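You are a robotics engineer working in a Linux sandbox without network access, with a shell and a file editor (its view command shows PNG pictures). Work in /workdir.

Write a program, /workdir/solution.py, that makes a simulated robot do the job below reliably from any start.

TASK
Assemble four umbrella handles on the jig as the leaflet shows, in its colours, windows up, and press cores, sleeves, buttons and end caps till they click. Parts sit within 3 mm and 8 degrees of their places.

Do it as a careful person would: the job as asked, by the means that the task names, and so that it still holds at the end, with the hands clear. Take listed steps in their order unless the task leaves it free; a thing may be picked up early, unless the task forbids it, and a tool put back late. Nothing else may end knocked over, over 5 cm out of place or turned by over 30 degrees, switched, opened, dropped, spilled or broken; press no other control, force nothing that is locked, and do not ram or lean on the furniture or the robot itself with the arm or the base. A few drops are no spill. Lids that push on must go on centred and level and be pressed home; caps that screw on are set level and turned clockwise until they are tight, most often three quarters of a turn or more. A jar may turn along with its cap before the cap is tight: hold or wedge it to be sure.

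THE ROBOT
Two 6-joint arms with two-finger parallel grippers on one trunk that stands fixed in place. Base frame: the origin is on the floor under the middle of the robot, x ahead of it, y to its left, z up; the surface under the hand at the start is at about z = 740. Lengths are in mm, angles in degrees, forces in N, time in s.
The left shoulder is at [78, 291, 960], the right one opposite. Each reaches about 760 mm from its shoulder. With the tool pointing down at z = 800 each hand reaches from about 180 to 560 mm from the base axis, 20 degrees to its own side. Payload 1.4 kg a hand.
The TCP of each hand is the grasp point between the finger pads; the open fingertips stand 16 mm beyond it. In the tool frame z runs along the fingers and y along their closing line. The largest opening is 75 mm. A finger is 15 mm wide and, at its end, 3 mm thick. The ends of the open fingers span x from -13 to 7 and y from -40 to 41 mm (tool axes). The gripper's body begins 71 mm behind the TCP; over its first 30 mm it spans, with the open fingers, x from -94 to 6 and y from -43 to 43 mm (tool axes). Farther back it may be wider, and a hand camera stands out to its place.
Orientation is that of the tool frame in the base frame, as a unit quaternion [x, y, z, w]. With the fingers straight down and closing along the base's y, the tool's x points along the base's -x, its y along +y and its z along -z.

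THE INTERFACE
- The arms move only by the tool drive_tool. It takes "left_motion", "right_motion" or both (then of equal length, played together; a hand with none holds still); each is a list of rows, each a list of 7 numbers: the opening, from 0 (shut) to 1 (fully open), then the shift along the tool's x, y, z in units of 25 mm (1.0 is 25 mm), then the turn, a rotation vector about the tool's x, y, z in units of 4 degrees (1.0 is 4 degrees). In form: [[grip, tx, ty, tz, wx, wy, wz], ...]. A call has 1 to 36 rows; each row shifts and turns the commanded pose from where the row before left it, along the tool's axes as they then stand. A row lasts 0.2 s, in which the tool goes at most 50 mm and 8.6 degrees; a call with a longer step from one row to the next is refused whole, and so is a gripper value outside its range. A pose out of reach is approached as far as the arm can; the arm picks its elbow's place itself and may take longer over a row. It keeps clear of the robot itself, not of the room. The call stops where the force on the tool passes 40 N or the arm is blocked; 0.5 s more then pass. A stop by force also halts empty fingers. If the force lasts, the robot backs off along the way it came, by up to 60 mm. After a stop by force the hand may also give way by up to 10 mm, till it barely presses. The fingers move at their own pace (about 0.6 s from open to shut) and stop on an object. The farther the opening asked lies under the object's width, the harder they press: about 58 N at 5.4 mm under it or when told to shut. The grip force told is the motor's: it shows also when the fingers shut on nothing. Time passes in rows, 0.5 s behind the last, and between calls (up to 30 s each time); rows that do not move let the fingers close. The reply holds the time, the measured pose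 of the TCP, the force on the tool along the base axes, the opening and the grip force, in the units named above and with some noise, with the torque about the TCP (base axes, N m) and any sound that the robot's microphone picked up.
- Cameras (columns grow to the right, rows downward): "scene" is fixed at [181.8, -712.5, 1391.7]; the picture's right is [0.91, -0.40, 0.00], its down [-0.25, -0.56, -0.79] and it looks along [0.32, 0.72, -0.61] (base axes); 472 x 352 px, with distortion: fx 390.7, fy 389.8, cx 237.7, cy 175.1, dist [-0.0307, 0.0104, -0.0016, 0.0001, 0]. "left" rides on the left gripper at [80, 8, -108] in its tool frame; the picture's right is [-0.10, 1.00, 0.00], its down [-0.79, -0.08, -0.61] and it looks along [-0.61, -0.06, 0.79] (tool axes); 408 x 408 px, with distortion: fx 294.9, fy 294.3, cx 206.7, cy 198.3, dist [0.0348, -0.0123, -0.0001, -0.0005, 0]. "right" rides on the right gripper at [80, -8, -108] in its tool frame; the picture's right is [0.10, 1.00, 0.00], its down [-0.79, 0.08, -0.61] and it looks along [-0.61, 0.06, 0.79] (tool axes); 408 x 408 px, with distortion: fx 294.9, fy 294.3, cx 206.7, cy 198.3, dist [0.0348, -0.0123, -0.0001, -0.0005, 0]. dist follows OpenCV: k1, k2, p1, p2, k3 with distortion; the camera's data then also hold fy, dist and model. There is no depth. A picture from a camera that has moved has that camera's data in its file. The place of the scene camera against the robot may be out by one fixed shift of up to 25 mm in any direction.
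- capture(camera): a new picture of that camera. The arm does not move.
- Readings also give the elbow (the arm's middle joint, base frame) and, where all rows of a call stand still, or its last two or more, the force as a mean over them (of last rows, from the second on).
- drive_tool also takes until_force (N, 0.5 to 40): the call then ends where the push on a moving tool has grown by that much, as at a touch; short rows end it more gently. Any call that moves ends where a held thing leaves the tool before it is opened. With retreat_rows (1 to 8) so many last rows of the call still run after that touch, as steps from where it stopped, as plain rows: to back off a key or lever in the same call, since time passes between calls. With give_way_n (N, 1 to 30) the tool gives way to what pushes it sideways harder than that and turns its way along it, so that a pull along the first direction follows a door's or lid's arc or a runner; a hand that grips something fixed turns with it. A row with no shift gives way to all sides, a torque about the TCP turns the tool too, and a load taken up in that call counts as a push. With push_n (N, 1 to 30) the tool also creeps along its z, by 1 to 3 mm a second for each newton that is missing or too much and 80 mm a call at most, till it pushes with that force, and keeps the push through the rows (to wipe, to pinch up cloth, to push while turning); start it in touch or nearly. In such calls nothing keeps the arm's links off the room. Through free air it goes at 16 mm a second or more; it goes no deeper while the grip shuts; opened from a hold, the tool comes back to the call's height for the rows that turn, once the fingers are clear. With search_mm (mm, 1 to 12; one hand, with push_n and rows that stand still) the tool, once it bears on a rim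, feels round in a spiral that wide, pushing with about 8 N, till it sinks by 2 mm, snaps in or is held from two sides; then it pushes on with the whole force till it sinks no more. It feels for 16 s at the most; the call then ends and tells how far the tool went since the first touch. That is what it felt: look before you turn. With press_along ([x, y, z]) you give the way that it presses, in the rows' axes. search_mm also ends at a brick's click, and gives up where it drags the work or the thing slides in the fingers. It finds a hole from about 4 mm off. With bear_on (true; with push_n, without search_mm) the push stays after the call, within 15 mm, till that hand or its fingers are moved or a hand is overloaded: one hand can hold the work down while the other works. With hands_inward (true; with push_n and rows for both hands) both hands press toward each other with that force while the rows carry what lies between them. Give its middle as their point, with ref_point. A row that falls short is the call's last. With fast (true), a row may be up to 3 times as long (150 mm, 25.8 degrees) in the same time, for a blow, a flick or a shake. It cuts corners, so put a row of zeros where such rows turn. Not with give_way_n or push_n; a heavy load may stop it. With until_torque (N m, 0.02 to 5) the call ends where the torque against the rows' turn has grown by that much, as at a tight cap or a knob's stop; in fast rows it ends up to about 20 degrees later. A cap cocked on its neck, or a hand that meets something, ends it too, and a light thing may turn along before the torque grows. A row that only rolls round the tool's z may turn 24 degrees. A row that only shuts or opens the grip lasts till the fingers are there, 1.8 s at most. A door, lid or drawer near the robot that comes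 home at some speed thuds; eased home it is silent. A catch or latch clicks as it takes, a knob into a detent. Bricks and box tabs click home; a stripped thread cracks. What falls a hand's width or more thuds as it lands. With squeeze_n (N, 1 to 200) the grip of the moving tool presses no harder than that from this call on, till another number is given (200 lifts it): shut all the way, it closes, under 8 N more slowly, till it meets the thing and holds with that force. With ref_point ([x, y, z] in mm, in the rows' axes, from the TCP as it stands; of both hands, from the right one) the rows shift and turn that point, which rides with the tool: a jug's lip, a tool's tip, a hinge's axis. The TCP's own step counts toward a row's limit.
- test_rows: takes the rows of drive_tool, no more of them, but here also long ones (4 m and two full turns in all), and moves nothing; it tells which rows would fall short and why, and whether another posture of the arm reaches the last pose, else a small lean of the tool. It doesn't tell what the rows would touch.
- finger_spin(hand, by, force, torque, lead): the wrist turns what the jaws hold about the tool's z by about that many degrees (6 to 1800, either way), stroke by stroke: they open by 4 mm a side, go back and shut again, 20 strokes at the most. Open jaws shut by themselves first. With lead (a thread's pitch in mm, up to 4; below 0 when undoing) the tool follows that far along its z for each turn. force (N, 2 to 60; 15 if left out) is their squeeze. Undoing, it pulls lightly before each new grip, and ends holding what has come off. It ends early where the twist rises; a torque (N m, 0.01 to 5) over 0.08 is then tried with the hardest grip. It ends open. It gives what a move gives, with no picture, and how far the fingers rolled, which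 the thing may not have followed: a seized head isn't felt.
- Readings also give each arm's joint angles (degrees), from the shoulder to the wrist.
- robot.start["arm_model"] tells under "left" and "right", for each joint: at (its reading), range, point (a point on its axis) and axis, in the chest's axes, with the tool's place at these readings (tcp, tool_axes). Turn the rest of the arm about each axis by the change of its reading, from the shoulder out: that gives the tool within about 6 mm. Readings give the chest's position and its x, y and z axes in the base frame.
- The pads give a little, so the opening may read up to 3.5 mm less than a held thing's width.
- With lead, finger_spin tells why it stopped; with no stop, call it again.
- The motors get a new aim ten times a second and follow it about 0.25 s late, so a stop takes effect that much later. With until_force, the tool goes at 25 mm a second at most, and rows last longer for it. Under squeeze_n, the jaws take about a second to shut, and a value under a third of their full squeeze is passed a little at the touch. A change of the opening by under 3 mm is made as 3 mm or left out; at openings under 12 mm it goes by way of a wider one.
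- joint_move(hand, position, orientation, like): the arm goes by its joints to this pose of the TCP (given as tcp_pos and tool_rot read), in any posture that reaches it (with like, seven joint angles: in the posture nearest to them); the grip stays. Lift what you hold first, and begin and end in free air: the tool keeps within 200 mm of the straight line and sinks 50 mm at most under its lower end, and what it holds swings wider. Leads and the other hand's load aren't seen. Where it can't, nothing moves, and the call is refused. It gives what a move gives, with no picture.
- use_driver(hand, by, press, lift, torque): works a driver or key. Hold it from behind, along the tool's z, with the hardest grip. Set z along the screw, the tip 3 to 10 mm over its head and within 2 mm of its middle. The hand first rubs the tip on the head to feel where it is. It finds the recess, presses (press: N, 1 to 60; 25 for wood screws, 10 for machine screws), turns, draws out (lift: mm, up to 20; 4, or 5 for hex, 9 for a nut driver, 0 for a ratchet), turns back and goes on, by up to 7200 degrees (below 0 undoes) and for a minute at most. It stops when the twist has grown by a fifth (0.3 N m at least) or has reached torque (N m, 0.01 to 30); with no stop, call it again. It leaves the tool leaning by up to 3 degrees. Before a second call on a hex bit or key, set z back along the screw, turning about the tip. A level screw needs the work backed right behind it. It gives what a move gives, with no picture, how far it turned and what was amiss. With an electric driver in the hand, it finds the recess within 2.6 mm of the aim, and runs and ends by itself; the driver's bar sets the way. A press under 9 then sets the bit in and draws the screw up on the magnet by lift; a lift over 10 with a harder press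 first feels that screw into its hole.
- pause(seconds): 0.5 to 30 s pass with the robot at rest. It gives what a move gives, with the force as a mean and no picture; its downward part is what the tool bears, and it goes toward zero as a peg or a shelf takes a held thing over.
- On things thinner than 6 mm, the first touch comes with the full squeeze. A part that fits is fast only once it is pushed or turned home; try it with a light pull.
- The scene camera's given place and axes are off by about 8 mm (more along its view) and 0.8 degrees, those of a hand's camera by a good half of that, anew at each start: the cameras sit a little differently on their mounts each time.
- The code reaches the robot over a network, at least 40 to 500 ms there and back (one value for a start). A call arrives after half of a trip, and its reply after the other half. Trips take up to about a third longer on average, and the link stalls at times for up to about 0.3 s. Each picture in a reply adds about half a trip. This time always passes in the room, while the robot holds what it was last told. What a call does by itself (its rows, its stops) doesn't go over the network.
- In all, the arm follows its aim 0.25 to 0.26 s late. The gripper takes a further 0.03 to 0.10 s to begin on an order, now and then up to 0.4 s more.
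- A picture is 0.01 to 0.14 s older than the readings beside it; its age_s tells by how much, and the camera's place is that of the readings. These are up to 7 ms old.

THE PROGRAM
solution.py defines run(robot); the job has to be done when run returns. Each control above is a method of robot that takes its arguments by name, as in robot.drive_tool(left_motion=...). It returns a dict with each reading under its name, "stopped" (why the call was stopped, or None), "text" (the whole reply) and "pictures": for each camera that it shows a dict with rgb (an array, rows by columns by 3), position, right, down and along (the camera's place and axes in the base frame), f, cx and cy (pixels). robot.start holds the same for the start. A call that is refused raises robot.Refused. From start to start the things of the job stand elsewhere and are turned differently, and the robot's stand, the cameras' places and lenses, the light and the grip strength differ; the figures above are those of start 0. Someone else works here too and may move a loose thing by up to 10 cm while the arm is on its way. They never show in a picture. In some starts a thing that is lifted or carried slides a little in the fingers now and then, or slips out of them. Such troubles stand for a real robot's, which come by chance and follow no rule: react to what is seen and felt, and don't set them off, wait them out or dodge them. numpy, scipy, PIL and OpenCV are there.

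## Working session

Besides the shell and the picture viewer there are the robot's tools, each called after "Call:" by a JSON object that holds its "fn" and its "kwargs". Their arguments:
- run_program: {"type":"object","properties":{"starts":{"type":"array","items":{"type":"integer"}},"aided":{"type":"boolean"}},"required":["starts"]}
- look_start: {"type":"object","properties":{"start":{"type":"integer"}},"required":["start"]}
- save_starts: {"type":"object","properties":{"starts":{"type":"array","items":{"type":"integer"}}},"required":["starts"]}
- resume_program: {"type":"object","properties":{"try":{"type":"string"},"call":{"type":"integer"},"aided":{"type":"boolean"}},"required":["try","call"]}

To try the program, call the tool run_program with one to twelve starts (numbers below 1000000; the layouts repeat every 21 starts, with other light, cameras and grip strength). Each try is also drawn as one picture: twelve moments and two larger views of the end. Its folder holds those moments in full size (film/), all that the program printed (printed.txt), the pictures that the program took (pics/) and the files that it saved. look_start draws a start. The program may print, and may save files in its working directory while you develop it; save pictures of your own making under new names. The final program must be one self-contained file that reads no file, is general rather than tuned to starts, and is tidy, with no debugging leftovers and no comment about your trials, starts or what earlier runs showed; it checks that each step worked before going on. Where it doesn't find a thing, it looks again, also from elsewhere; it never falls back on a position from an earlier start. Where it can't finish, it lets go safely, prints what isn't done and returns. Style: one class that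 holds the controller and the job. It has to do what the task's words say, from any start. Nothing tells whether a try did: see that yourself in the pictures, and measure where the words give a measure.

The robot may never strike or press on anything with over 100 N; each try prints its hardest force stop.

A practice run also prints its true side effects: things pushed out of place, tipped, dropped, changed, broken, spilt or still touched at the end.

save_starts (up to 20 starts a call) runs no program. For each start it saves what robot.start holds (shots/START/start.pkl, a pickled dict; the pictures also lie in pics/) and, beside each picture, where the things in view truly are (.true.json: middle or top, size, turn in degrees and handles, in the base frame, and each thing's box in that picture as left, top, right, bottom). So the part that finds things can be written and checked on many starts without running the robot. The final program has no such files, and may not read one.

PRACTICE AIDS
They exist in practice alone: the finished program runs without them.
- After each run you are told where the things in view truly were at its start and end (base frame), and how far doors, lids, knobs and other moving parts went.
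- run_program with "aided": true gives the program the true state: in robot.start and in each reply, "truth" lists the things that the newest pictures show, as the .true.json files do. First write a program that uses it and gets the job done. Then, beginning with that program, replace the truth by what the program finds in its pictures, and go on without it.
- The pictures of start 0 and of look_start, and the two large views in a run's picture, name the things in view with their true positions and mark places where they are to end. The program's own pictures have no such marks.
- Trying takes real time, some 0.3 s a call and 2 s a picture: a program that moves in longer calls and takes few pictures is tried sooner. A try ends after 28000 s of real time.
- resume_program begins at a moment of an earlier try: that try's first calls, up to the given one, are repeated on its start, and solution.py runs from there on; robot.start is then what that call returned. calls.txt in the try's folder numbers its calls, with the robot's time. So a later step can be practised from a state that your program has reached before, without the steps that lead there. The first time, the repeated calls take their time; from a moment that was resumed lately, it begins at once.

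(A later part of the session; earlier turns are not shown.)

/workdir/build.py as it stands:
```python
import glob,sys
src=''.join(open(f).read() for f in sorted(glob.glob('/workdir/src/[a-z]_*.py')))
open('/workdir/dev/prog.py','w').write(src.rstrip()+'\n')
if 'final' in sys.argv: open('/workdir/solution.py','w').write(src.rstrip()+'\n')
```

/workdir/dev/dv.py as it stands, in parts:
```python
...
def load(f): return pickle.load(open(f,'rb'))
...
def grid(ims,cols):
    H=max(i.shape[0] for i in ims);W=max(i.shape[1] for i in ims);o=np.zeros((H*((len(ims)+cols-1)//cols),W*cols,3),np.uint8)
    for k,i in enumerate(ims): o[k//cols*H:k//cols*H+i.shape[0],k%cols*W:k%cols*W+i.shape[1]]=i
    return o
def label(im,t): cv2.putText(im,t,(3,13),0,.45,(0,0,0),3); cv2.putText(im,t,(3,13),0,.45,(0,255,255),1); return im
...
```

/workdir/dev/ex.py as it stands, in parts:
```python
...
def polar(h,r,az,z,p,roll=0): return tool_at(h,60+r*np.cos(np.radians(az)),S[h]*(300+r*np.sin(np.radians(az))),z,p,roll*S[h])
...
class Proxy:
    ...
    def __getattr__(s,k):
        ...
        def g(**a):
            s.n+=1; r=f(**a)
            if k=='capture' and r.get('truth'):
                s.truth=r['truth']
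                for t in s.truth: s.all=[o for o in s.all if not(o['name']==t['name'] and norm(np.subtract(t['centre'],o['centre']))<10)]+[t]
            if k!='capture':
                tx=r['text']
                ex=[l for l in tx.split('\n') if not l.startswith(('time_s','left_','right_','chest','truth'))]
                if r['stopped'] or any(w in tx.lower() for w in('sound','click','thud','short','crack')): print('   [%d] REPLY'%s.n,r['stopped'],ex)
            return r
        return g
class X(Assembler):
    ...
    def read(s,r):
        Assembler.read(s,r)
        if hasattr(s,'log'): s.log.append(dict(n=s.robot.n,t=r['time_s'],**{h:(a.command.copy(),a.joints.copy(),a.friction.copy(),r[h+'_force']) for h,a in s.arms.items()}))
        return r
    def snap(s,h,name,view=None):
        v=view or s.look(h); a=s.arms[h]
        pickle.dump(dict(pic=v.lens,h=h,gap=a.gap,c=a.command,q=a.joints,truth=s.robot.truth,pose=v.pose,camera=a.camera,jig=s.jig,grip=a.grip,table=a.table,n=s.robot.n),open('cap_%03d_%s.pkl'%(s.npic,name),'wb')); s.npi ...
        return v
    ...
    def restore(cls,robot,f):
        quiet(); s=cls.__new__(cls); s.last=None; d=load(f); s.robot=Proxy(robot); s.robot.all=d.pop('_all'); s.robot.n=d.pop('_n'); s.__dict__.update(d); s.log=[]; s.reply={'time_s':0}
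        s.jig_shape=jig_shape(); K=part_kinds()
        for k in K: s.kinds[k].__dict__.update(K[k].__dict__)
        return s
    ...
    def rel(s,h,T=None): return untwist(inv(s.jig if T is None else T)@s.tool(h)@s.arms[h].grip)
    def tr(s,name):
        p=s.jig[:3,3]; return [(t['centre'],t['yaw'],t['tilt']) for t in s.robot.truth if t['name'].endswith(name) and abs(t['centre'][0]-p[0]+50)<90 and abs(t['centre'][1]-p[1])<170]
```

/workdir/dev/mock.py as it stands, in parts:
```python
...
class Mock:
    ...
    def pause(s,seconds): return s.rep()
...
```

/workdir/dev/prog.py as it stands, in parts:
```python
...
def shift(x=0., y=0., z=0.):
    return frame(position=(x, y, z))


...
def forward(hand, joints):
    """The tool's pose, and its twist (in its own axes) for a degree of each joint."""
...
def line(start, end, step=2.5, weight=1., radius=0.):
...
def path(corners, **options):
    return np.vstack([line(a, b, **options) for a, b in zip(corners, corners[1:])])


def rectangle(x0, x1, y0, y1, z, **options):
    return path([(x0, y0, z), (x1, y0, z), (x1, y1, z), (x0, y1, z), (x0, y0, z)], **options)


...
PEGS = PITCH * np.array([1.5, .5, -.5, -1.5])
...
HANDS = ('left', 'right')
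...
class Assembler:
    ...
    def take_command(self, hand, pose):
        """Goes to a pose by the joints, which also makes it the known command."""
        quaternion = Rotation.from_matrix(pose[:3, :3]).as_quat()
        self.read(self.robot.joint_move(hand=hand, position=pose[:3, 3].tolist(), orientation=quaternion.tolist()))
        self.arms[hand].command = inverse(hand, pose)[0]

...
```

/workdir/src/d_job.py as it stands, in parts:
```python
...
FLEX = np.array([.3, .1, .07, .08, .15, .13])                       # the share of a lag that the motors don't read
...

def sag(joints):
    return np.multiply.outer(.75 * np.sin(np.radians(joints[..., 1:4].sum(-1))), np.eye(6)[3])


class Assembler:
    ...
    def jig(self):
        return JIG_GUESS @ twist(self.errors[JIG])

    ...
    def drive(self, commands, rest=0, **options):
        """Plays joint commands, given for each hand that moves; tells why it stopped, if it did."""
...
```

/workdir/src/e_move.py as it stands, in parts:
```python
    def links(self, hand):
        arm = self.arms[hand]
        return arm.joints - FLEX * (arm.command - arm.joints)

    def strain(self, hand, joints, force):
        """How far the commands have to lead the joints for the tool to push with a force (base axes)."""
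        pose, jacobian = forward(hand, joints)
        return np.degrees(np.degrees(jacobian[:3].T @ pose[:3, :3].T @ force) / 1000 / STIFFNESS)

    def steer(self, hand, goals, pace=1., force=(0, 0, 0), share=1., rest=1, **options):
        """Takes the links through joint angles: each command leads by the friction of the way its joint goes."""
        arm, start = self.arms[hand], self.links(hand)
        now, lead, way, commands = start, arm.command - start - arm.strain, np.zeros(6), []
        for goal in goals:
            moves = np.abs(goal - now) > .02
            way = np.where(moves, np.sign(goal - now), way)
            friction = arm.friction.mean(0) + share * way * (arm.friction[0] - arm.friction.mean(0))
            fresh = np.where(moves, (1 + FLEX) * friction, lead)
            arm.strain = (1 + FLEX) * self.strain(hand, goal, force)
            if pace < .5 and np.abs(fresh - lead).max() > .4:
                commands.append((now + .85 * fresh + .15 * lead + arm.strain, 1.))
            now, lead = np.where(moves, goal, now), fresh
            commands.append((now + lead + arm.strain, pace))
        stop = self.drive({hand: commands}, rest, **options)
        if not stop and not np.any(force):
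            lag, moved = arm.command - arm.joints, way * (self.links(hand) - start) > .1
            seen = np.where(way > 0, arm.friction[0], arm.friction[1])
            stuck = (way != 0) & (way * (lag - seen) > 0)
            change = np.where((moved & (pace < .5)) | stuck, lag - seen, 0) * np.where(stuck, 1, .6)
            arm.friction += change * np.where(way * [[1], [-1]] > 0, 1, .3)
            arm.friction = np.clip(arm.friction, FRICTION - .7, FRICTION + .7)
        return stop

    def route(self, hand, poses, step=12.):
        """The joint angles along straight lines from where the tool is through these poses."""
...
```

View /workdir/tmp/a.png

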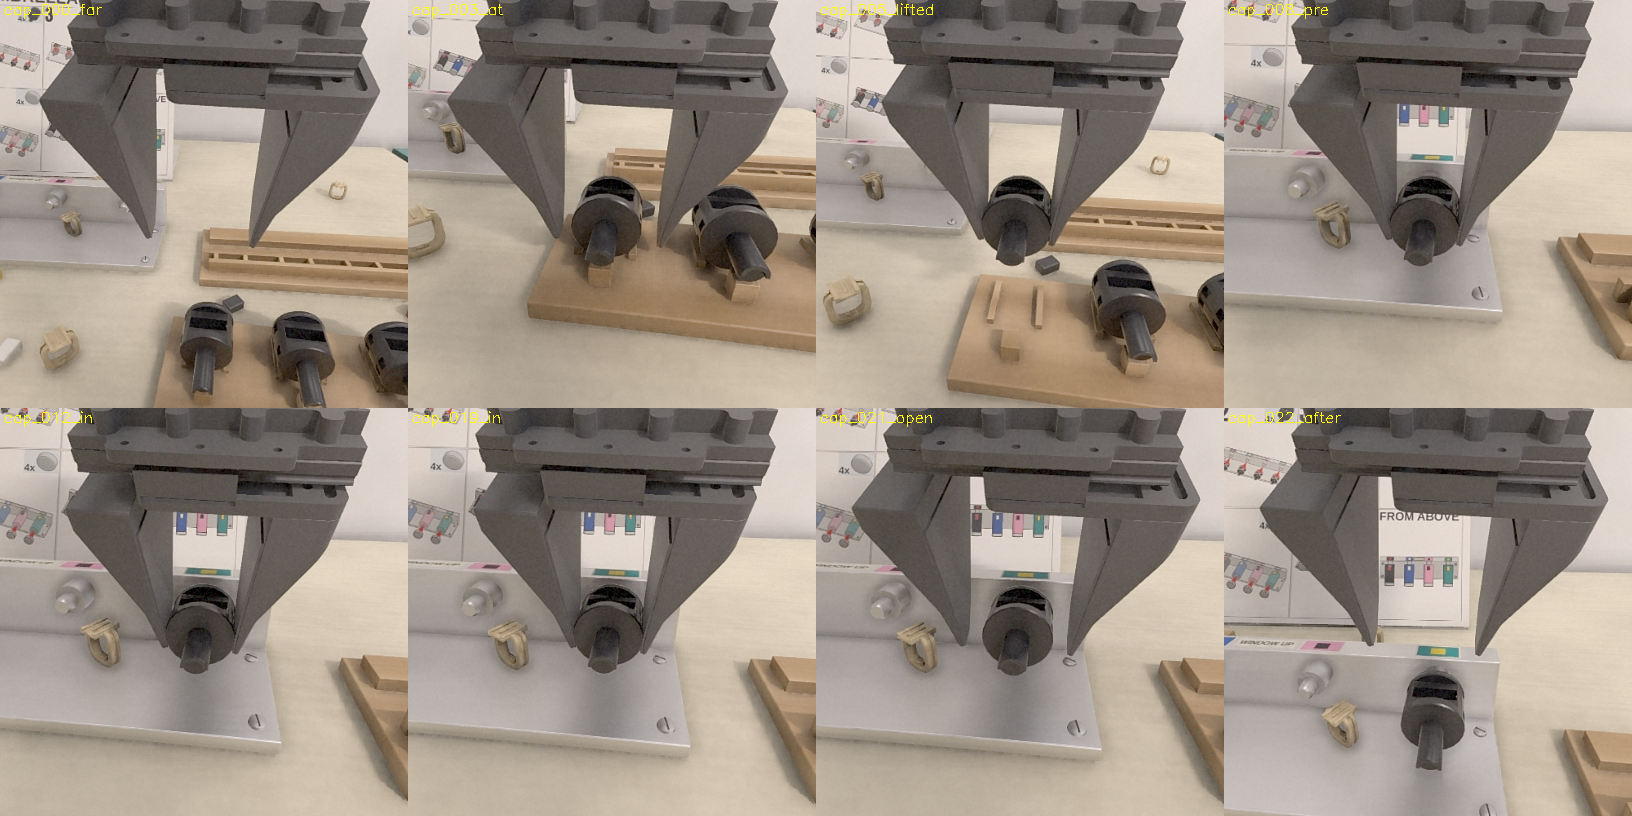

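```bash
cd /workdir && python - <<'EOF'
p='/workdir/dev/ex.py'; s=open(p).read()
s=s.replace("""                ex=[l for l in tx.split('\\n') if not l.startswith(('time_s','left_','right_','chest','truth'))]
                if r['stopped'] or any(w in tx.lower() for w in('sound','click','thud','short','crack')): print('   [%d] REPLY'%s.n,r['stopped'],ex)""",
"""                ex=[l for l in tx.split('\\n') if not l.startswith(('time_s','left_','right_','chest','truth','right joints allow','left joints allow','stops so far'))]
                ks=[k for k in r if not k.startswith(('time_s','left','right','chest','truth','stop','text','pictures'))]
                if ex or ks: print('   [%d] REPLY'%s.n,ex,ks)""")
open(p,'w').write(s)
p='/workdir/src/d_job.py'; s=open(p).read()
s=s.replace("- FLEX * (arm.command - arm.joints)","- flex(arm.command - arm.joints)")
s=s.replace("def sag(joints):","def flex(lag):\n    return (FLEX - .04) * np.clip(lag, -1.5, 1.5) + .04 * lag\n\n\ndef sag(joints):")
open(p,'w').write(s)
p='/workdir/src/e_move.py'; s=open(p).read()
s=s.replace("- FLEX * (arm.command - arm.joints)","- flex(arm.command - arm.joints)")
s=s.replace("arm.strain = (1 + FLEX) * self.strain","arm.strain = self.strain")
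open(p,'w').write(s)
EOF
python build.py; cat > solution.py <<'EOF'
import sys;sys.path.insert(0,'/workdir/dev')
from ex import *
def run(robot):
    s=X.restore(robot,'/workdir/runs/013_start0/state_pre.pkl')
    h='right'; a=s.arms[h]; at=lambda x:s.jig@shift(x,PEGS[3])
    st=s.steer(h,s.route(h,[at(-42)@inv(a.grip)],3),.1); print(st,s.rel(h,at(0)),s.reply['text'])
    L=s.links(h); c0=a.command.copy()
    for f in (4,8,10,12,14,16,18,19,20,21,22,24,26):
        st=s.drive({h:[(c0+s.strain(h,L,np.array([f,0,0.])),.5)]},1)
        v=s.snap(h,'in'); print(f,st,s.rel(h,at(0)),a.command-a.joints,s.reply[h+'_force'],s.tr('core'))
        if st: break
    s.drive({h:[(s.links(h),.5)]},1); print(s.rel(h,at(0)))
    L=s.links(h); c0=a.command.copy()
    for f in (-4,-8,-12,-16,-19):
        st=s.drive({h:[(c0+s.strain(h,L,np.array([f,0,0.])),.5)]},1)
        v=s.snap(h,'pull'); print(f,st,s.rel(h,at(0)),a.command-a.joints,s.reply[h+'_force'],s.tr('core'))
        if st or s.rel(h,at(0))[0]<-52: break
EOF
```

```text
(no output)
```

Call:
{"fn": "resume_program", "kwargs": {"try": "013_start0", "call": 68, "aided": true}}

```text
start 0: the program ran to its end; ended at 103 s after 38 calls; force stops 0; side effects: hj core0 is still touched; picture: runs/014_start0/film.png
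truly, at the start (base frame, mm): beige catch middle [616.0, 19.0, 753.0], turned 52.0 degrees; beige catch middle [355.0, -44.0, 753.0], turned -135.0 degrees; beige catch middle [635.0, -330.0, 753.0], turned -26.0 degrees; beige catch middle [497.0, 8.0, 761.0], turned 150.0 degrees; sprung core middle [351.0, -144.0, 767.0], turned 177.0 degrees; sprung core middle [348.0, -206.0, 767.0], turned 177.0 degrees; sprung core middle [345.0, -268.0, 767.0], turned 177.0 degrees; sprung core middle [341.0, -330.0, 767.0], turned 177.0 degrees; black grip sleeve middle [336.0, 396.0, 770.0], turned 167.0 degrees; blue grip sleeve middle [363.0, 517.0, 770.0], turned 167.0 degrees; pink grip sleeve middle [349.0, 456.0, 770.0], turned 167.0 degrees; teal grip sleeve middle [322.0, 335.0, 770.0], turned 167.0 degrees; red button middle [415.0, -322.0, 744.0], turned -58.0 degrees; white button middle [357.0, -4.0, 744.0], turned 171.0 degrees; black button middle [412.0, -166.0, 744.0], turned 124.0 degrees; yellow button middle [431.0, 58.0, 744.0], turned -56.0 degrees
truly, at the end (base frame, mm): beige catch middle [616.0, 19.0, 753.0], turned 52.0 degrees; beige catch middle [355.0, -44.0, 753.0], turned -135.0 degrees; beige catch middle [635.0, -330.0, 753.0], turned -26.0 degrees; beige catch middle [497.0, 8.0, 761.0], turned 150.0 degrees; sprung core middle [483.0, -50.0, 782.0], turned -90.0 degrees; sprung core middle [348.0, -206.0, 767.0], turned 177.0 degrees; sprung core middle [345.0, -268.0, 767.0], turned 177.0 degrees; sprung core middle [341.0, -330.0, 767.0], turned 177.0 degrees; black grip sleeve middle [336.0, 396.0, 770.0], turned 167.0 degrees; teal grip sleeve middle [322.0, 335.0, 770.0], turned 167.0 degrees; red button middle [415.0,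 -322.0, 744.0], turned -58.0 degrees; white button middle [357.0, -4.0, 744.0], turned 171.0 degrees; black button middle [412.0, -166.0, 744.0], turned 124.0 degrees; yellow button middle [431.0, 58.0, 744.0], turned -56.0 degrees; end cap middle [591.0, 263.0, 770.0], turned -142.0 degrees; end cap middle [597.0, 202.0, 770.0], turned -142.0 degrees
```

```bash
cd /workdir && cut -c1-230 runs/014*/out.txt
```

```text
None [-44.54  -0.01   0.81  -0.28   0.68   0.5 ] time_s: 80.7
left_tcp_pos: [296.2, 412.0, 948.9]
left_tool_rot: [-0.228, 0.974, 0.009, 0.001]
left_force: [5.5, 1.6, 1.8]
left_wrist_torque: [0.08, -0.03, 0.04]
left_finger_gap: 74.9
left_grasp_force: 0.1
left_joint angles: [-24.9, 7.4, 0.0, 103.7, 68.6, 91.0, 1.4]
left_elbow: [108.9, 322.8, 1222.1]
right_tcp_pos: [486.8, -59.2, 782.0]
right_tool_rot: [0.002, 0.985, -0.004, 0.174]
right_force: [-10.1, -4.4, 2.5]
right_wrist_torque: [0.06, -0.11, -0.06]
right_finger_gap: 33.2
right_grasp_force: 57.5
right_joint angles: [30.5, 50.9, 0.0, 76.8, 35.1, 100.4, 29.2]
right_elbow: [254.1, -186.0, 1126.1]
right joints allow a turn about the tool's z of: [90.0, -150.0]
chest position: [-0.1, -0.1, 960.0]
chest axes: [[1.0, 0.0, 0.0], [0.0, 1.0, 0.0], [0.0, 0.0, 1.0]]
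4 None [-45.12   1.05   0.18  -0.23   0.91   0.58] [-1.24  0.81 -1.65 -5.01  3.11 -0.36] [-14.4, -3.3, 0.8] [([482.0, -50.0, 781.0], -127.0, 91)]
8 None [-45.3    1.79  -0.29  -0.06   1.04   0.6 ] [-1.85  0.31 -2.36 -9.63  5.13 -0.42] [-14.2, -2.6, 1.4] [([482.0, -50.0, 781.0], -122.0, 91)]
10 None [-45.07   1.6   -0.45   0.05   1.1    0.54] [ -2.12   0.07  -2.73 -11.93   6.17  -0.44] [-16.7, -3.4, 1.3] [([482.0, -50.0, 781.0], -117.0, 91)]
12 None [-45.01   1.69  -1.01   0.08   1.17   0.68] [ -2.43  -0.22  -3.07 -14.21   7.2   -0.32] [-16.5, -2.1, 1.8] [([482.0, -50.0, 781.0], -115.0, 91)]
14 None [-44.99   1.74  -1.27   0.15   1.22   0.6 ] [ -2.74  -0.47  -3.44 -16.51   8.18  -0.4 ] [-17.6, -1.1, 0.8] [([482.0, -50.0, 781.0], -113.0, 91)]
16 None [-44.87   1.64  -1.23   0.2    1.28   0.68] [ -3.03  -0.68  -3.8  -18.84   9.21  -0.32] [-19.2, -2.2, 0.2] [([482.0, -50.0, 781.0], -111.0, 91)]
   [82] REPLY ['heard: snap'] ['heard']
18 None [-43.88   2.02  -1.34   0.39   1.17   0.3 ] [ -3.32  -0.97  -4.08 -21.04  10.1   -0.63] [-22.8, -1.5, 2.8] [([483.0, -50.0, 782.0], -93.0, 90)]
19 None [-43.88   2.1   -1.49   0.38   1.17   0.2 ] [ -3.5   -1.11  -4.24 -22.21  10.51  -0.72] [-23.5, -3.5, 2.3] [([483.0, -50.0, 782.0], -91.0, 90)]
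20 None [-43.95   1.99  -1.78   0.36   1.14   0.13] [ -3.68  -1.2   -4.52 -23.29  10.91  -0.78] [-21.2, -0.5, 0.8] [([483.0, -50.0, 782.0], -90.0, 90)]
21 None [-43.98   1.93  -1.94   0.36   1.16   0.06] [ -3.84  -1.32  -4.73 -24.43  11.36  -0.84] [-22.7, -0.3, 1.5] [([483.0, -50.0, 782.0], -90.0, 90)]
22 None [-44.01   1.82  -2.01   0.4    1.18   0.  ] [ -3.98  -1.41  -4.96 -25.57  11.85  -0.88] [-19.8, 2.4, 1.2] [([483.0, -50.0, 782.0], -90.0, 90)]
24 None [-43.99   1.91  -1.94   0.43   1.24  -0.03] [ -4.31  -1.66  -5.26 -27.97  12.8   -0.92] [-25.9, -1.6, 1.7] [([483.0, -50.0, 782.0], -90.0, 90)]
   [94] REPLY ['stopped in row 2 (right hand): the arm was blocked; the commanded pose is now the measured one'] []
26 stopped in row 2 (right hand): the arm was blocked; the commanded pose is now the measured one [-40.58  -1.6    1.4    0.18   0.4   -0.01] [-0.09 -0.04  0.02 -0.18 -0.    0.02] [-0.8, -0.8, 1.5] [([483.0, -50.0, 782.0], -89.0, 
[-42.2   -0.85   0.57   0.27   0.68   0.13]
-4 None [-42.41  -0.22   1.55   0.15   0.6    0.26] [ 0.37  0.45  0.78  4.33 -1.57  0.02] [-1.1, -2.5, 0.1] [([483.0, -50.0, 782.0], -90.0, 90)]
-8 None [-42.71  -2.03   1.64  -0.02   0.84   0.2 ] [ 1.02  0.86  1.62  8.59 -3.39  0.09] [-0.1, -4.1, 0.3] [([483.0, -50.0, 782.0], -90.0, 90)]
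-12 None [-42.38  -3.41   2.38  -0.1    0.8    0.12] [ 1.68  1.41  2.31 13.17 -5.28  0.16] [4.6, -2.7, -0.4] [([483.0, -50.0, 782.0], -89.0, 90)]
-16 None [-42.31  -3.83   2.67  -0.3    0.9    0.17] [ 2.35  1.74  3.41 17.42 -7.19  0.23] [7.0, -4.3, -0.6] [([483.0, -50.0, 782.0], -89.0, 90)]
-19 None [-42.66  -4.37   2.66  -0.39   0.91   0.21] [ 2.86  2.13  3.88 20.89 -8.6   0.3 ] [11.7, -2.8, 0.3] [([483.0, -50.0, 782.0], -90.0, 90)]
```

```bash
cd /workdir
cat > solution.py <<'EOF'
import sys;sys.path.insert(0,'/workdir/dev')
from ex import *
def run(robot):
    s=X(robot); rng=np.random.default_rng(1); out=[]
    for h in HANDS: s.take_command(h,polar(h,270,0,980,0))
    Q={'right':np.array([20,38,85,35,100,25.]),'left':np.array([5,30,105,35,85,-15.])}
    s.drive({h:[(Q[h],1)] for h in HANDS},2)
    Fk=np.array([[.38,1.2,.6,.5,.55,.55],[-.38,-1.2,-1.1,-.7,-.5,-.5]])
    for k in range(90):
        kick=[0,.5,1.][k%3]; C={}; rec={}
        for h in HANDS:
            a=s.arms[h]; q=a.joints.copy(); sg=np.where(rng.random(6)<.5-.15*(q-Q[h]),1,-1); d=sg*rng.uniform(0,1.,6)**1.5*[.6,.8,.8,1.2,1.2,1.2]
            c=q+d+np.where(sg>0,Fk[0],Fk[1]); C[h]=[(c+sg*kick*np.array([.2,.5,.5,1,1,1]),1),(c,1)]
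            rec[h]=dict(c0=a.command.copy(),q0=q,d=d,c=c,kick=kick,q=[])
        s.drive(C,0)
        for i in range(3):
            for h in HANDS: rec[h]['q'].append(s.arms[h].joints.copy())
            if i<2: s.read(s.robot.pause(seconds=.5))
        out.append(rec)
    pickle.dump(out,open('steps.pkl','wb'))
EOF
python dev/mock.py; tail -2 tmp/mock/out.txt; python -c "
import sys;sys.path.insert(0,'dev')
from dv import *
print(forward('right',[20,38,85,35,100,25.])[0][:3,3],forward('left',[5,30,105,35,85,-15.])[0][:3,3])"
```

```text
   [273] REPLY [''] []
mock time 241.39999999999725
[ 509.02 -147.81  846.53] [425.93 264.82 813.43]
```

```bash
cd /workdir && sed -i 's/\[5,30,105,35,85,-15.\]/[5,24,100,42,85,-15.]/' solution.py && sed -i "s/if not l.startswith(('time_s'/if l and not l.startswith(('time_s'/" dev/ex.py
```

```text
(no output)
```

Call:
{"fn": "run_program", "kwargs": {"starts": [0,4,12]}}

```text
start 0: the program ran to its end; ended at 289 s after 273 calls; force stops 0; side effects: none; picture: runs/015_start0/film.png
truly, at the start (base frame, mm): beige catch middle [616.0, 19.0, 753.0], turned 52.0 degrees; beige catch middle [355.0, -44.0, 753.0], turned -135.0 degrees; beige catch middle [635.0, -330.0, 753.0], turned -26.0 degrees; beige catch middle [497.0, 8.0, 761.0], turned 150.0 degrees; sprung core middle [351.0, -144.0, 767.0], turned 177.0 degrees; sprung core middle [348.0, -206.0, 767.0], turned 177.0 degrees; sprung core middle [345.0, -268.0, 767.0], turned 177.0 degrees; sprung core middle [341.0, -330.0, 767.0], turned 177.0 degrees; black grip sleeve middle [336.0, 396.0, 770.0], turned 167.0 degrees; blue grip sleeve middle [363.0, 517.0, 770.0], turned 167.0 degrees; pink grip sleeve middle [349.0, 456.0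, 770.0], turned 167.0 degrees; teal grip sleeve middle [322.0, 335.0, 770.0], turned 167.0 degrees; red button middle [415.0, -322.0, 744.0], turned -58.0 degrees; white button middle [357.0, -4.0, 744.0], turned 171.0 degrees; black button middle [412.0, -166.0, 744.0], turned 124.0 degrees; yellow button middle [431.0, 58.0, 744.0], turned -56.0 degrees
truly, at the end (base frame, mm): beige catch middle [616.0, 19.0, 753.0], turned 52.0 degrees; beige catch middle [355.0, -44.0, 753.0], turned -135.0 degrees; beige catch middle [635.0, -330.0, 753.0], turned -26.0 degrees; beige catch middle [497.0, 8.0, 761.0], turned 150.0 degrees; sprung core middle [351.0, -144.0, 767.0], turned 177.0 degrees; sprung core middle [348.0, -206.0, 767.0], turned 177.0 degrees; sprung core middle [345.0, -268.0, 767.0], turned 177.0 degrees; sprung core middle [341.0, -330.0, 767.0], turned 177.0 degrees; black grip sleeve middle [336.0, 396.0, 770.0], turned 167.0 degrees; pink grip sleeve middle [349.0, 456.0, 770.0], turned 167.0 degrees; teal grip sleeve middle [322.0, 335.0, 770.0], turned 167.0 degrees; red button middle [415.0, -322.0, 744.0], turned -58.0 degrees; white button middle [357.0, -4.0, 744.0], turned 171.0 degrees; black button middle [412.0, -166.0, 744.0], turned 124.0 degrees; yellow button middle [431.0, 58.0, 744.0], turned -56.0 degrees; end cap middle [591.0, 263.0, 770.0], turned -142.0 degrees

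start 4: the program ran to its end; ended at 299 s after 273 calls; force stops 0; side effects: none; picture: runs/015_start4/film.png
truly, at the start (base frame, mm): beige catch middle [548.0, -164.0, 753.0], turned 136.0 degrees; beige catch middle [387.0, 60.0, 753.0], turned 89.0 degrees; beige catch middle [381.0, 100.0, 753.0], turned -85.0 degrees; beige catch middle [417.0, -142.0, 753.0], turned -119.0 degrees; sprung core middle [319.0, -155.0, 767.0], turned 175.0 degrees; sprung core middle [314.0, -217.0, 767.0], turned 175.0 degrees; sprung core middle [309.0, -278.0, 767.0], turned 175.0 degrees; sprung core middle [304.0, -340.0, 767.0], turned 175.0 degrees; black grip sleeve middle [344.0, 269.0, 770.0], turned -165.0 degrees; blue grip sleeve middle [312.0, 389.0, 770.0], turned -165.0 degrees; pink grip sleeve middle [328.0, 329.0, 770.0], turned -165.0 degrees; teal grip sleeve middle [360.0, 209.0, 770.0], turned -165.0 degrees; red button middle [525.0, -363.0, 746.0], turned -176.0 degrees; white button middle [288.0, -401.0, 744.0], turned 178.0 degrees; black button middle [512.0, -63.0, 752.0], turned -27.0 degrees; yellow button middle [460.0, -263.0, 754.0], turned 58.0 degrees
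truly, at the end (base frame, mm): beige catch middle [548.0, -164.0, 753.0], turned 136.0 degrees; beige catch middle [387.0, 60.0, 753.0], turned 89.0 degrees; beige catch middle [381.0, 100.0, 753.0], turned -85.0 degrees; beige catch middle [417.0, -142.0, 753.0], turned -119.0 degrees; sprung core middle [319.0, -155.0, 767.0], turned 175.0 degrees; sprung core middle [314.0, -217.0, 767.0], turned 175.0 degrees; sprung core middle [309.0, -278.0, 767.0], turned 175.0 degrees; sprung core middle [304.0, -340.0, 767.0], turned 175.0 degrees; black grip sleeve middle [344.0, 269.0, 770.0], turned -165.0 degrees; pink grip sleeve middle [328.0, 329.0, 770.0], turned -165.0 degrees; teal grip sleeve middle [360.0, 209.0, 770.0], turned -165.0 degrees; red button middle [525.0, -363.0, 746.0], turned -176.0 degrees; white button middle [288.0, -401.0, 744.0], turned 178.0 degrees; black button middle [512.0, -63.0, 752.0], turned -27.0 degrees; yellow button middle [460.0, -263.0, 754.0], turned 58.0 degrees; end cap middle [509.0, 287.0, 770.0], turned -150.0 degrees

start 12: the program ran to its end; ended at 298 s after 273 calls; force stops 0; side effects: none; picture: runs/015_start12/film.png
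truly, at the start (base frame, mm): beige catch middle [575.0, -197.0, 753.0], turned 142.0 degrees; beige catch middle [366.0, -456.0, 753.0], turned 2.0 degrees; beige catch middle [589.0, -323.0, 753.0], turned -167.0 degrees; beige catch middle [574.0, -435.0, 753.0], turned 30.0 degrees; sprung core middle [337.0, -95.0, 767.0], turned -173.0 degrees; sprung core middle [344.0, -157.0, 767.0], turned -173.0 degrees; sprung core middle [352.0, -218.0, 767.0], turned -173.0 degrees; sprung core middle [359.0, -280.0, 767.0], turned -173.0 degrees; black grip sleeve middle [343.0, 300.0, 770.0], turned 175.0 degrees; blue grip sleeve middle [353.0, 423.0, 770.0], turned 175.0 degrees; pink grip sleeve middle [348.0, 361.0, 770.0], turned 175.0 degrees; teal grip sleeve middle [337.0, 238.0, 770.0], turned 175.0 degrees; red button middle [299.0, -426.0, 744.0], turned 81.0 degrees; white button middle [251.0, -173.0, 744.0], turned 39.0 degrees; black button middle [487.0, -34.0, 752.0], turned 4.0 degrees; yellow button middle [261.0, -232.0, 744.0], turned -96.0 degrees
truly, at the end (base frame, mm): beige catch middle [575.0, -197.0, 753.0], turned 142.0 degrees; beige catch middle [366.0, -456.0, 753.0], turned 2.0 degrees; beige catch middle [589.0, -323.0, 753.0], turned -167.0 degrees; beige catch middle [574.0, -435.0, 753.0], turned 30.0 degrees; sprung core middle [337.0, -95.0, 767.0], turned -173.0 degrees; sprung core middle [344.0, -157.0, 767.0], turned -173.0 degrees; sprung core middle [352.0, -218.0, 767.0], turned -173.0 degrees; sprung core middle [359.0, -280.0, 767.0], turned -173.0 degrees; black grip sleeve middle [343.0, 300.0, 770.0], turned 175.0 degrees; blue grip sleeve middle [353.0, 423.0, 770.0], turned 175.0 degrees; pink grip sleeve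 middle [348.0, 361.0, 770.0], turned 175.0 degrees; teal grip sleeve middle [337.0, 238.0, 770.0], turned 175.0 degrees; red button middle [299.0, -426.0, 744.0], turned 81.0 degrees; white button middle [251.0, -173.0, 744.0], turned 39.0 degrees; black button middle [487.0, -34.0, 752.0], turned 4.0 degrees; yellow button middle [261.0, -232.0, 744.0], turned -96.0 degrees
```

```bash
cd /workdir && cat > tmp/s1.py <<'EOF'
import sys;sys.path.insert(0,'/workdir/dev')
from dv import *
W=260;H=190; ims=[]
for s in (0,4,12):
  D=load(glob.glob(f'/workdir/runs/015_start{s}/steps.pkl')[0])
  for h in HANDS if s==0 else ['right']:
    for j in range(6):
        im=np.full((H,W,3),255,np.uint8); P=lambda d,e:(int(W/2+d*100),int(H/2-e*110))
        cv2.line(im,P(-2,0),P(2,0),(180,)*3); cv2.line(im,P(0,-2),P(0,2),(180,)*3); cv2.line(im,P(-1,1),P(1,-1),(220,)*3)
        for y in(-.5,.5): cv2.line(im,P(-2,y),P(2,y),(230,)*3)
        for r in D:
            r=r[h]; d=r['d'][j]; e=[q[j]-r['q0'][j]-d for q in r['q']]; col={0:(255,0,0),.5:(0,170,0),1.:(0,0,255)}[r['kick']]
            cv2.line(im,P(d,e[0]),P(d,e[2]),col,1); cv2.circle(im,P(d,e[2]),2,col,-1)
        cv2.rectangle(im,(0,0),(W-1,H-1),(0,0,0)); ims.append(label(im,f'{s} {h} j{j}'))
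cv2.imwrite('/workdir/tmp/a.png',grid(ims,6))
EOF
python tmp/s1.py
```

```text
(no output)
```

View /workdir/tmp/a.png

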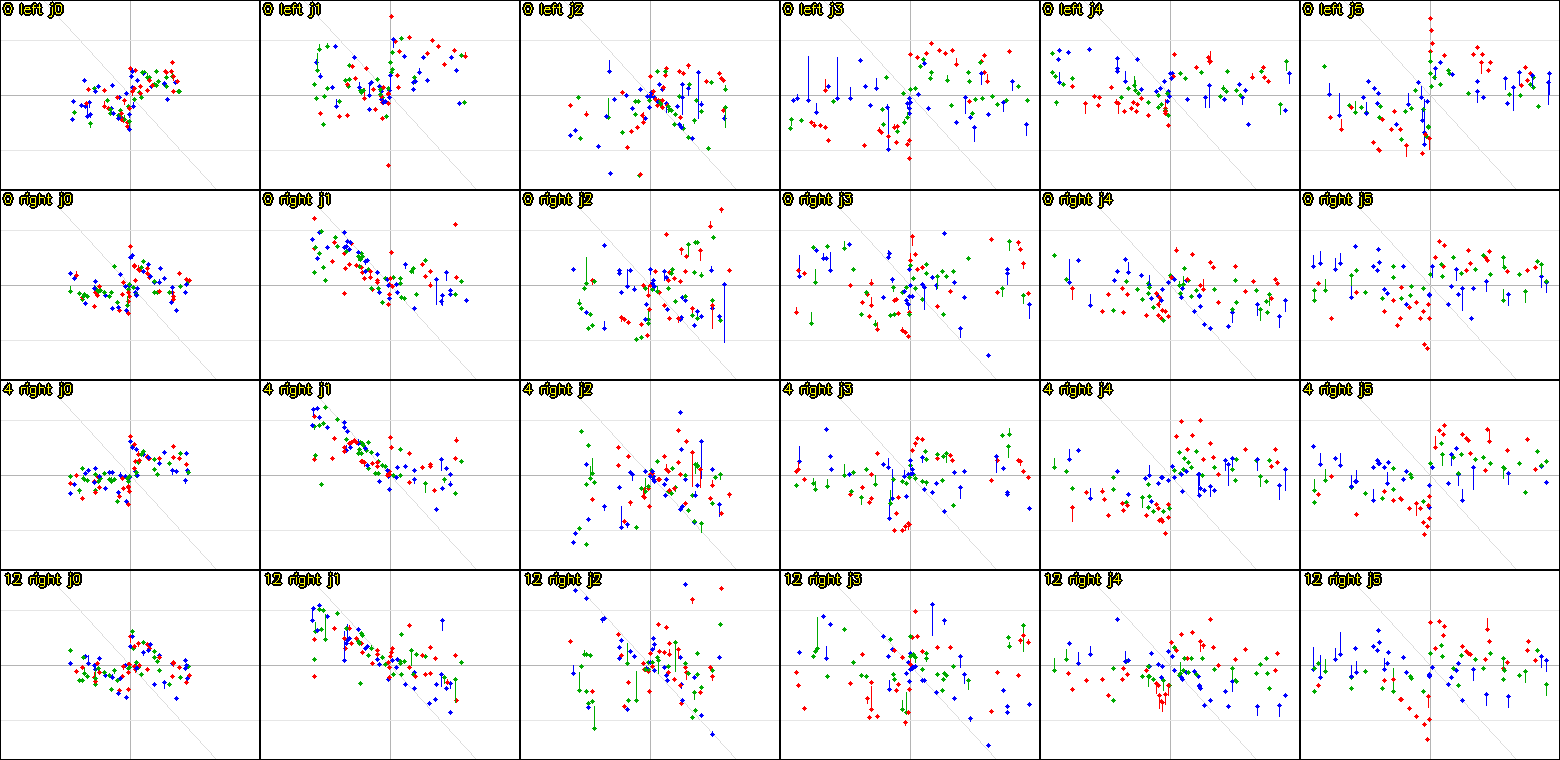

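```bash
cd /workdir && cat > tmp/s2.py <<'EOF'
import sys;sys.path.insert(0,'/workdir/dev')
from dv import *
for s in (0,4,12):
  D=load(glob.glob(f'/workdir/runs/015_start{s}/steps.pkl')[0])
  for h in HANDS if s==0 else ['right']:
    for j in range(6):
        R=[r[h] for r in D]; d=np.array([r['d'][j] for r in R]); q0=np.array([r['q0'][j] for r in R]); q=np.array([r['q'][2][j] for r in R]); c=np.array([r['c'][j] for r in R]); l0=np.array([r['c0'][j] for r in R])-q0; k=np.array([r['kick'] for r in R]); sg=np.sign(d)
        lag=c-q; m=(q-q0)*sg>.15
        A=np.c_[sg>0,sg<0,sg*k,l0,d][m].astype(float); y=lag[m]; x=np.linalg.lstsq(A,y,rcond=None)[0]; r=y-A@x
        best=min((np.std(y-B@np.linalg.lstsq(B,y,rcond=None)[0]),P) for P in np.arange(.3,8,.02) for B in [np.c_[A,np.sin(2*np.pi*q[m]/P),np.cos(2*np.pi*q[m]/P)]])
        # correlation with other joints' steps
        O=np.array([np.sign(r['d']) for r in R])[m]; B=np.c_[A,np.delete(O,j,1)]; xo=np.linalg.lstsq(B,y,rcond=None)[0]
        print(s,h[0],j,m.sum(),x,'sd %.2f'%r.std(),'cog %.2f P %.2f'%best,'others %.2f'%np.std(y-B@xo),xo[5:],'range %.1f'%np.ptp(q))
EOF
python tmp/s2.py
```

```text
0 l 0 76 [ 0.19 -0.21 -0.02  0.05  0.23] sd 0.08 cog 0.08 P 4.60 others 0.08 [ 0.02 -0.   -0.01  0.    0.  ] range 3.2
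0 l 1 63 [ 0.91 -1.21 -0.18 -0.03  0.25] sd 0.16 cog 0.14 P 0.64 others 0.15 [-0.01 -0.02 -0.02  0.01 -0.01] range 5.1
0 l 2 58 [ 0.53 -0.85 -0.1  -0.    0.14] sd 0.18 cog 0.17 P 7.98 others 0.16 [-0.03 -0.05 -0.    0.01  0.05] range 3.5
0 l 3 80 [ 0.47 -0.58 -0.31 -0.06  0.13] sd 0.14 cog 0.13 P 1.16 others 0.13 [-0.    0.02  0.01  0.04  0.  ] range 4.6
0 l 4 80 [ 0.43 -0.57 -0.24 -0.02  0.19] sd 0.10 cog 0.10 P 0.56 others 0.10 [ 0.01 -0.01 -0.01 -0.01  0.01] range 4.7
0 l 5 85 [ 0.32 -0.27 -0.17 -0.07  0.22] sd 0.12 cog 0.11 P 0.68 others 0.11 [ 0.03  0.04  0.01 -0.    0.01] range 6.0
0 r 0 74 [ 0.22 -0.18 -0.01  0.05  0.4 ] sd 0.08 cog 0.07 P 7.98 others 0.08 [-0.01 -0.02 -0.   -0.01  0.01] range 2.8
0 r 1 50 [ 0.94 -1.2  -0.07 -0.01  0.49] sd 0.14 cog 0.14 P 0.80 others 0.14 [ 0.01 -0.03  0.01  0.    0.  ] range 4.6
0 r 2 70 [ 0.6  -0.94 -0.25  0.03  0.17] sd 0.21 cog 0.20 P 3.04 others 0.20 [ 0.01 -0.05  0.04  0.05 -0.01] range 6.2
0 r 3 71 [ 0.35 -0.62 -0.18  0.04  0.22] sd 0.17 cog 0.16 P 0.38 others 0.17 [-0.01  0.03 -0.01 -0.01  0.02] range 5.5
0 r 4 73 [ 0.57 -0.42 -0.19 -0.07  0.22] sd 0.10 cog 0.10 P 1.14 others 0.10 [-0.01 -0.01  0.01  0.01  0.01] range 4.1
0 r 5 81 [ 0.47 -0.5  -0.26 -0.08  0.15] sd 0.12 cog 0.11 P 7.98 others 0.11 [ 0.   -0.01 -0.03 -0.    0.  ] range 5.5
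4 r 0 75 [ 0.19 -0.25 -0.04  0.03  0.24] sd 0.07 cog 0.07 P 7.98 others 0.07 [ 0.01 -0.    0.    0.01 -0.  ] range 2.8
4 r 1 42 [ 1.03 -1.31 -0.1  -0.    0.39] sd 0.14 cog 0.12 P 7.98 others 0.13 [ 0.   -0.02  0.03 -0.01  0.01] range 4.8
4 r 2 59 [ 0.46 -0.83  0.04  0.1   0.19] sd 0.21 cog 0.20 P 2.80 others 0.20 [-0.03  0.02 -0.    0.02  0.03] range 5.4
4 r 3 70 [ 0.39 -0.59 -0.23 -0.08  0.23] sd 0.14 cog 0.13 P 1.00 others 0.14 [ 0.02  0.01 -0.01 -0.   -0.01] range 5.4
4 r 4 80 [ 0.49 -0.37 -0.24 -0.05  0.16] sd 0.10 cog 0.10 P 0.58 others 0.10 [ 0.    0.02 -0.01  0.01 -0.  ] range 5.4
4 r 5 84 [ 0.42 -0.41 -0.25 -0.09  0.17] sd 0.10 cog 0.10 P 1.74 others 0.10 [-0.01  0.02  0.02  0.01 -0.01] range 5.0
12 r 0 70 [ 0.2  -0.17 -0.03  0.05  0.49] sd 0.08 cog 0.07 P 7.98 others 0.07 [-0.01 -0.02 -0.02 -0.   -0.01] range 3.2
12 r 1 50 [ 1.04 -1.21 -0.08 -0.02  0.48] sd 0.15 cog 0.14 P 1.72 others 0.15 [ 0.03 -0.03 -0.01  0.01  0.  ] range 3.0
12 r 2 53 [ 0.39 -0.84  0.03 -0.03  0.18] sd 0.22 cog 0.21 P 0.60 others 0.21 [ 0.02 -0.02 -0.02  0.02 -0.09] range 3.6
12 r 3 64 [ 0.44 -0.6  -0.25 -0.02  0.25] sd 0.20 cog 0.19 P 2.86 others 0.20 [ 0.01  0.   -0.02 -0.02  0.  ] range 5.2
12 r 4 71 [ 0.63 -0.48 -0.27 -0.05  0.16] sd 0.09 cog 0.09 P 0.34 others 0.08 [-0.02  0.01  0.01 -0.01 -0.02] range 4.8
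12 r 5 81 [ 0.59 -0.42 -0.31 -0.12  0.15] sd 0.11 cog 0.10 P 0.30 others 0.10 [-0.01  0.01 -0.   -0.    0.01] range 4.9
```

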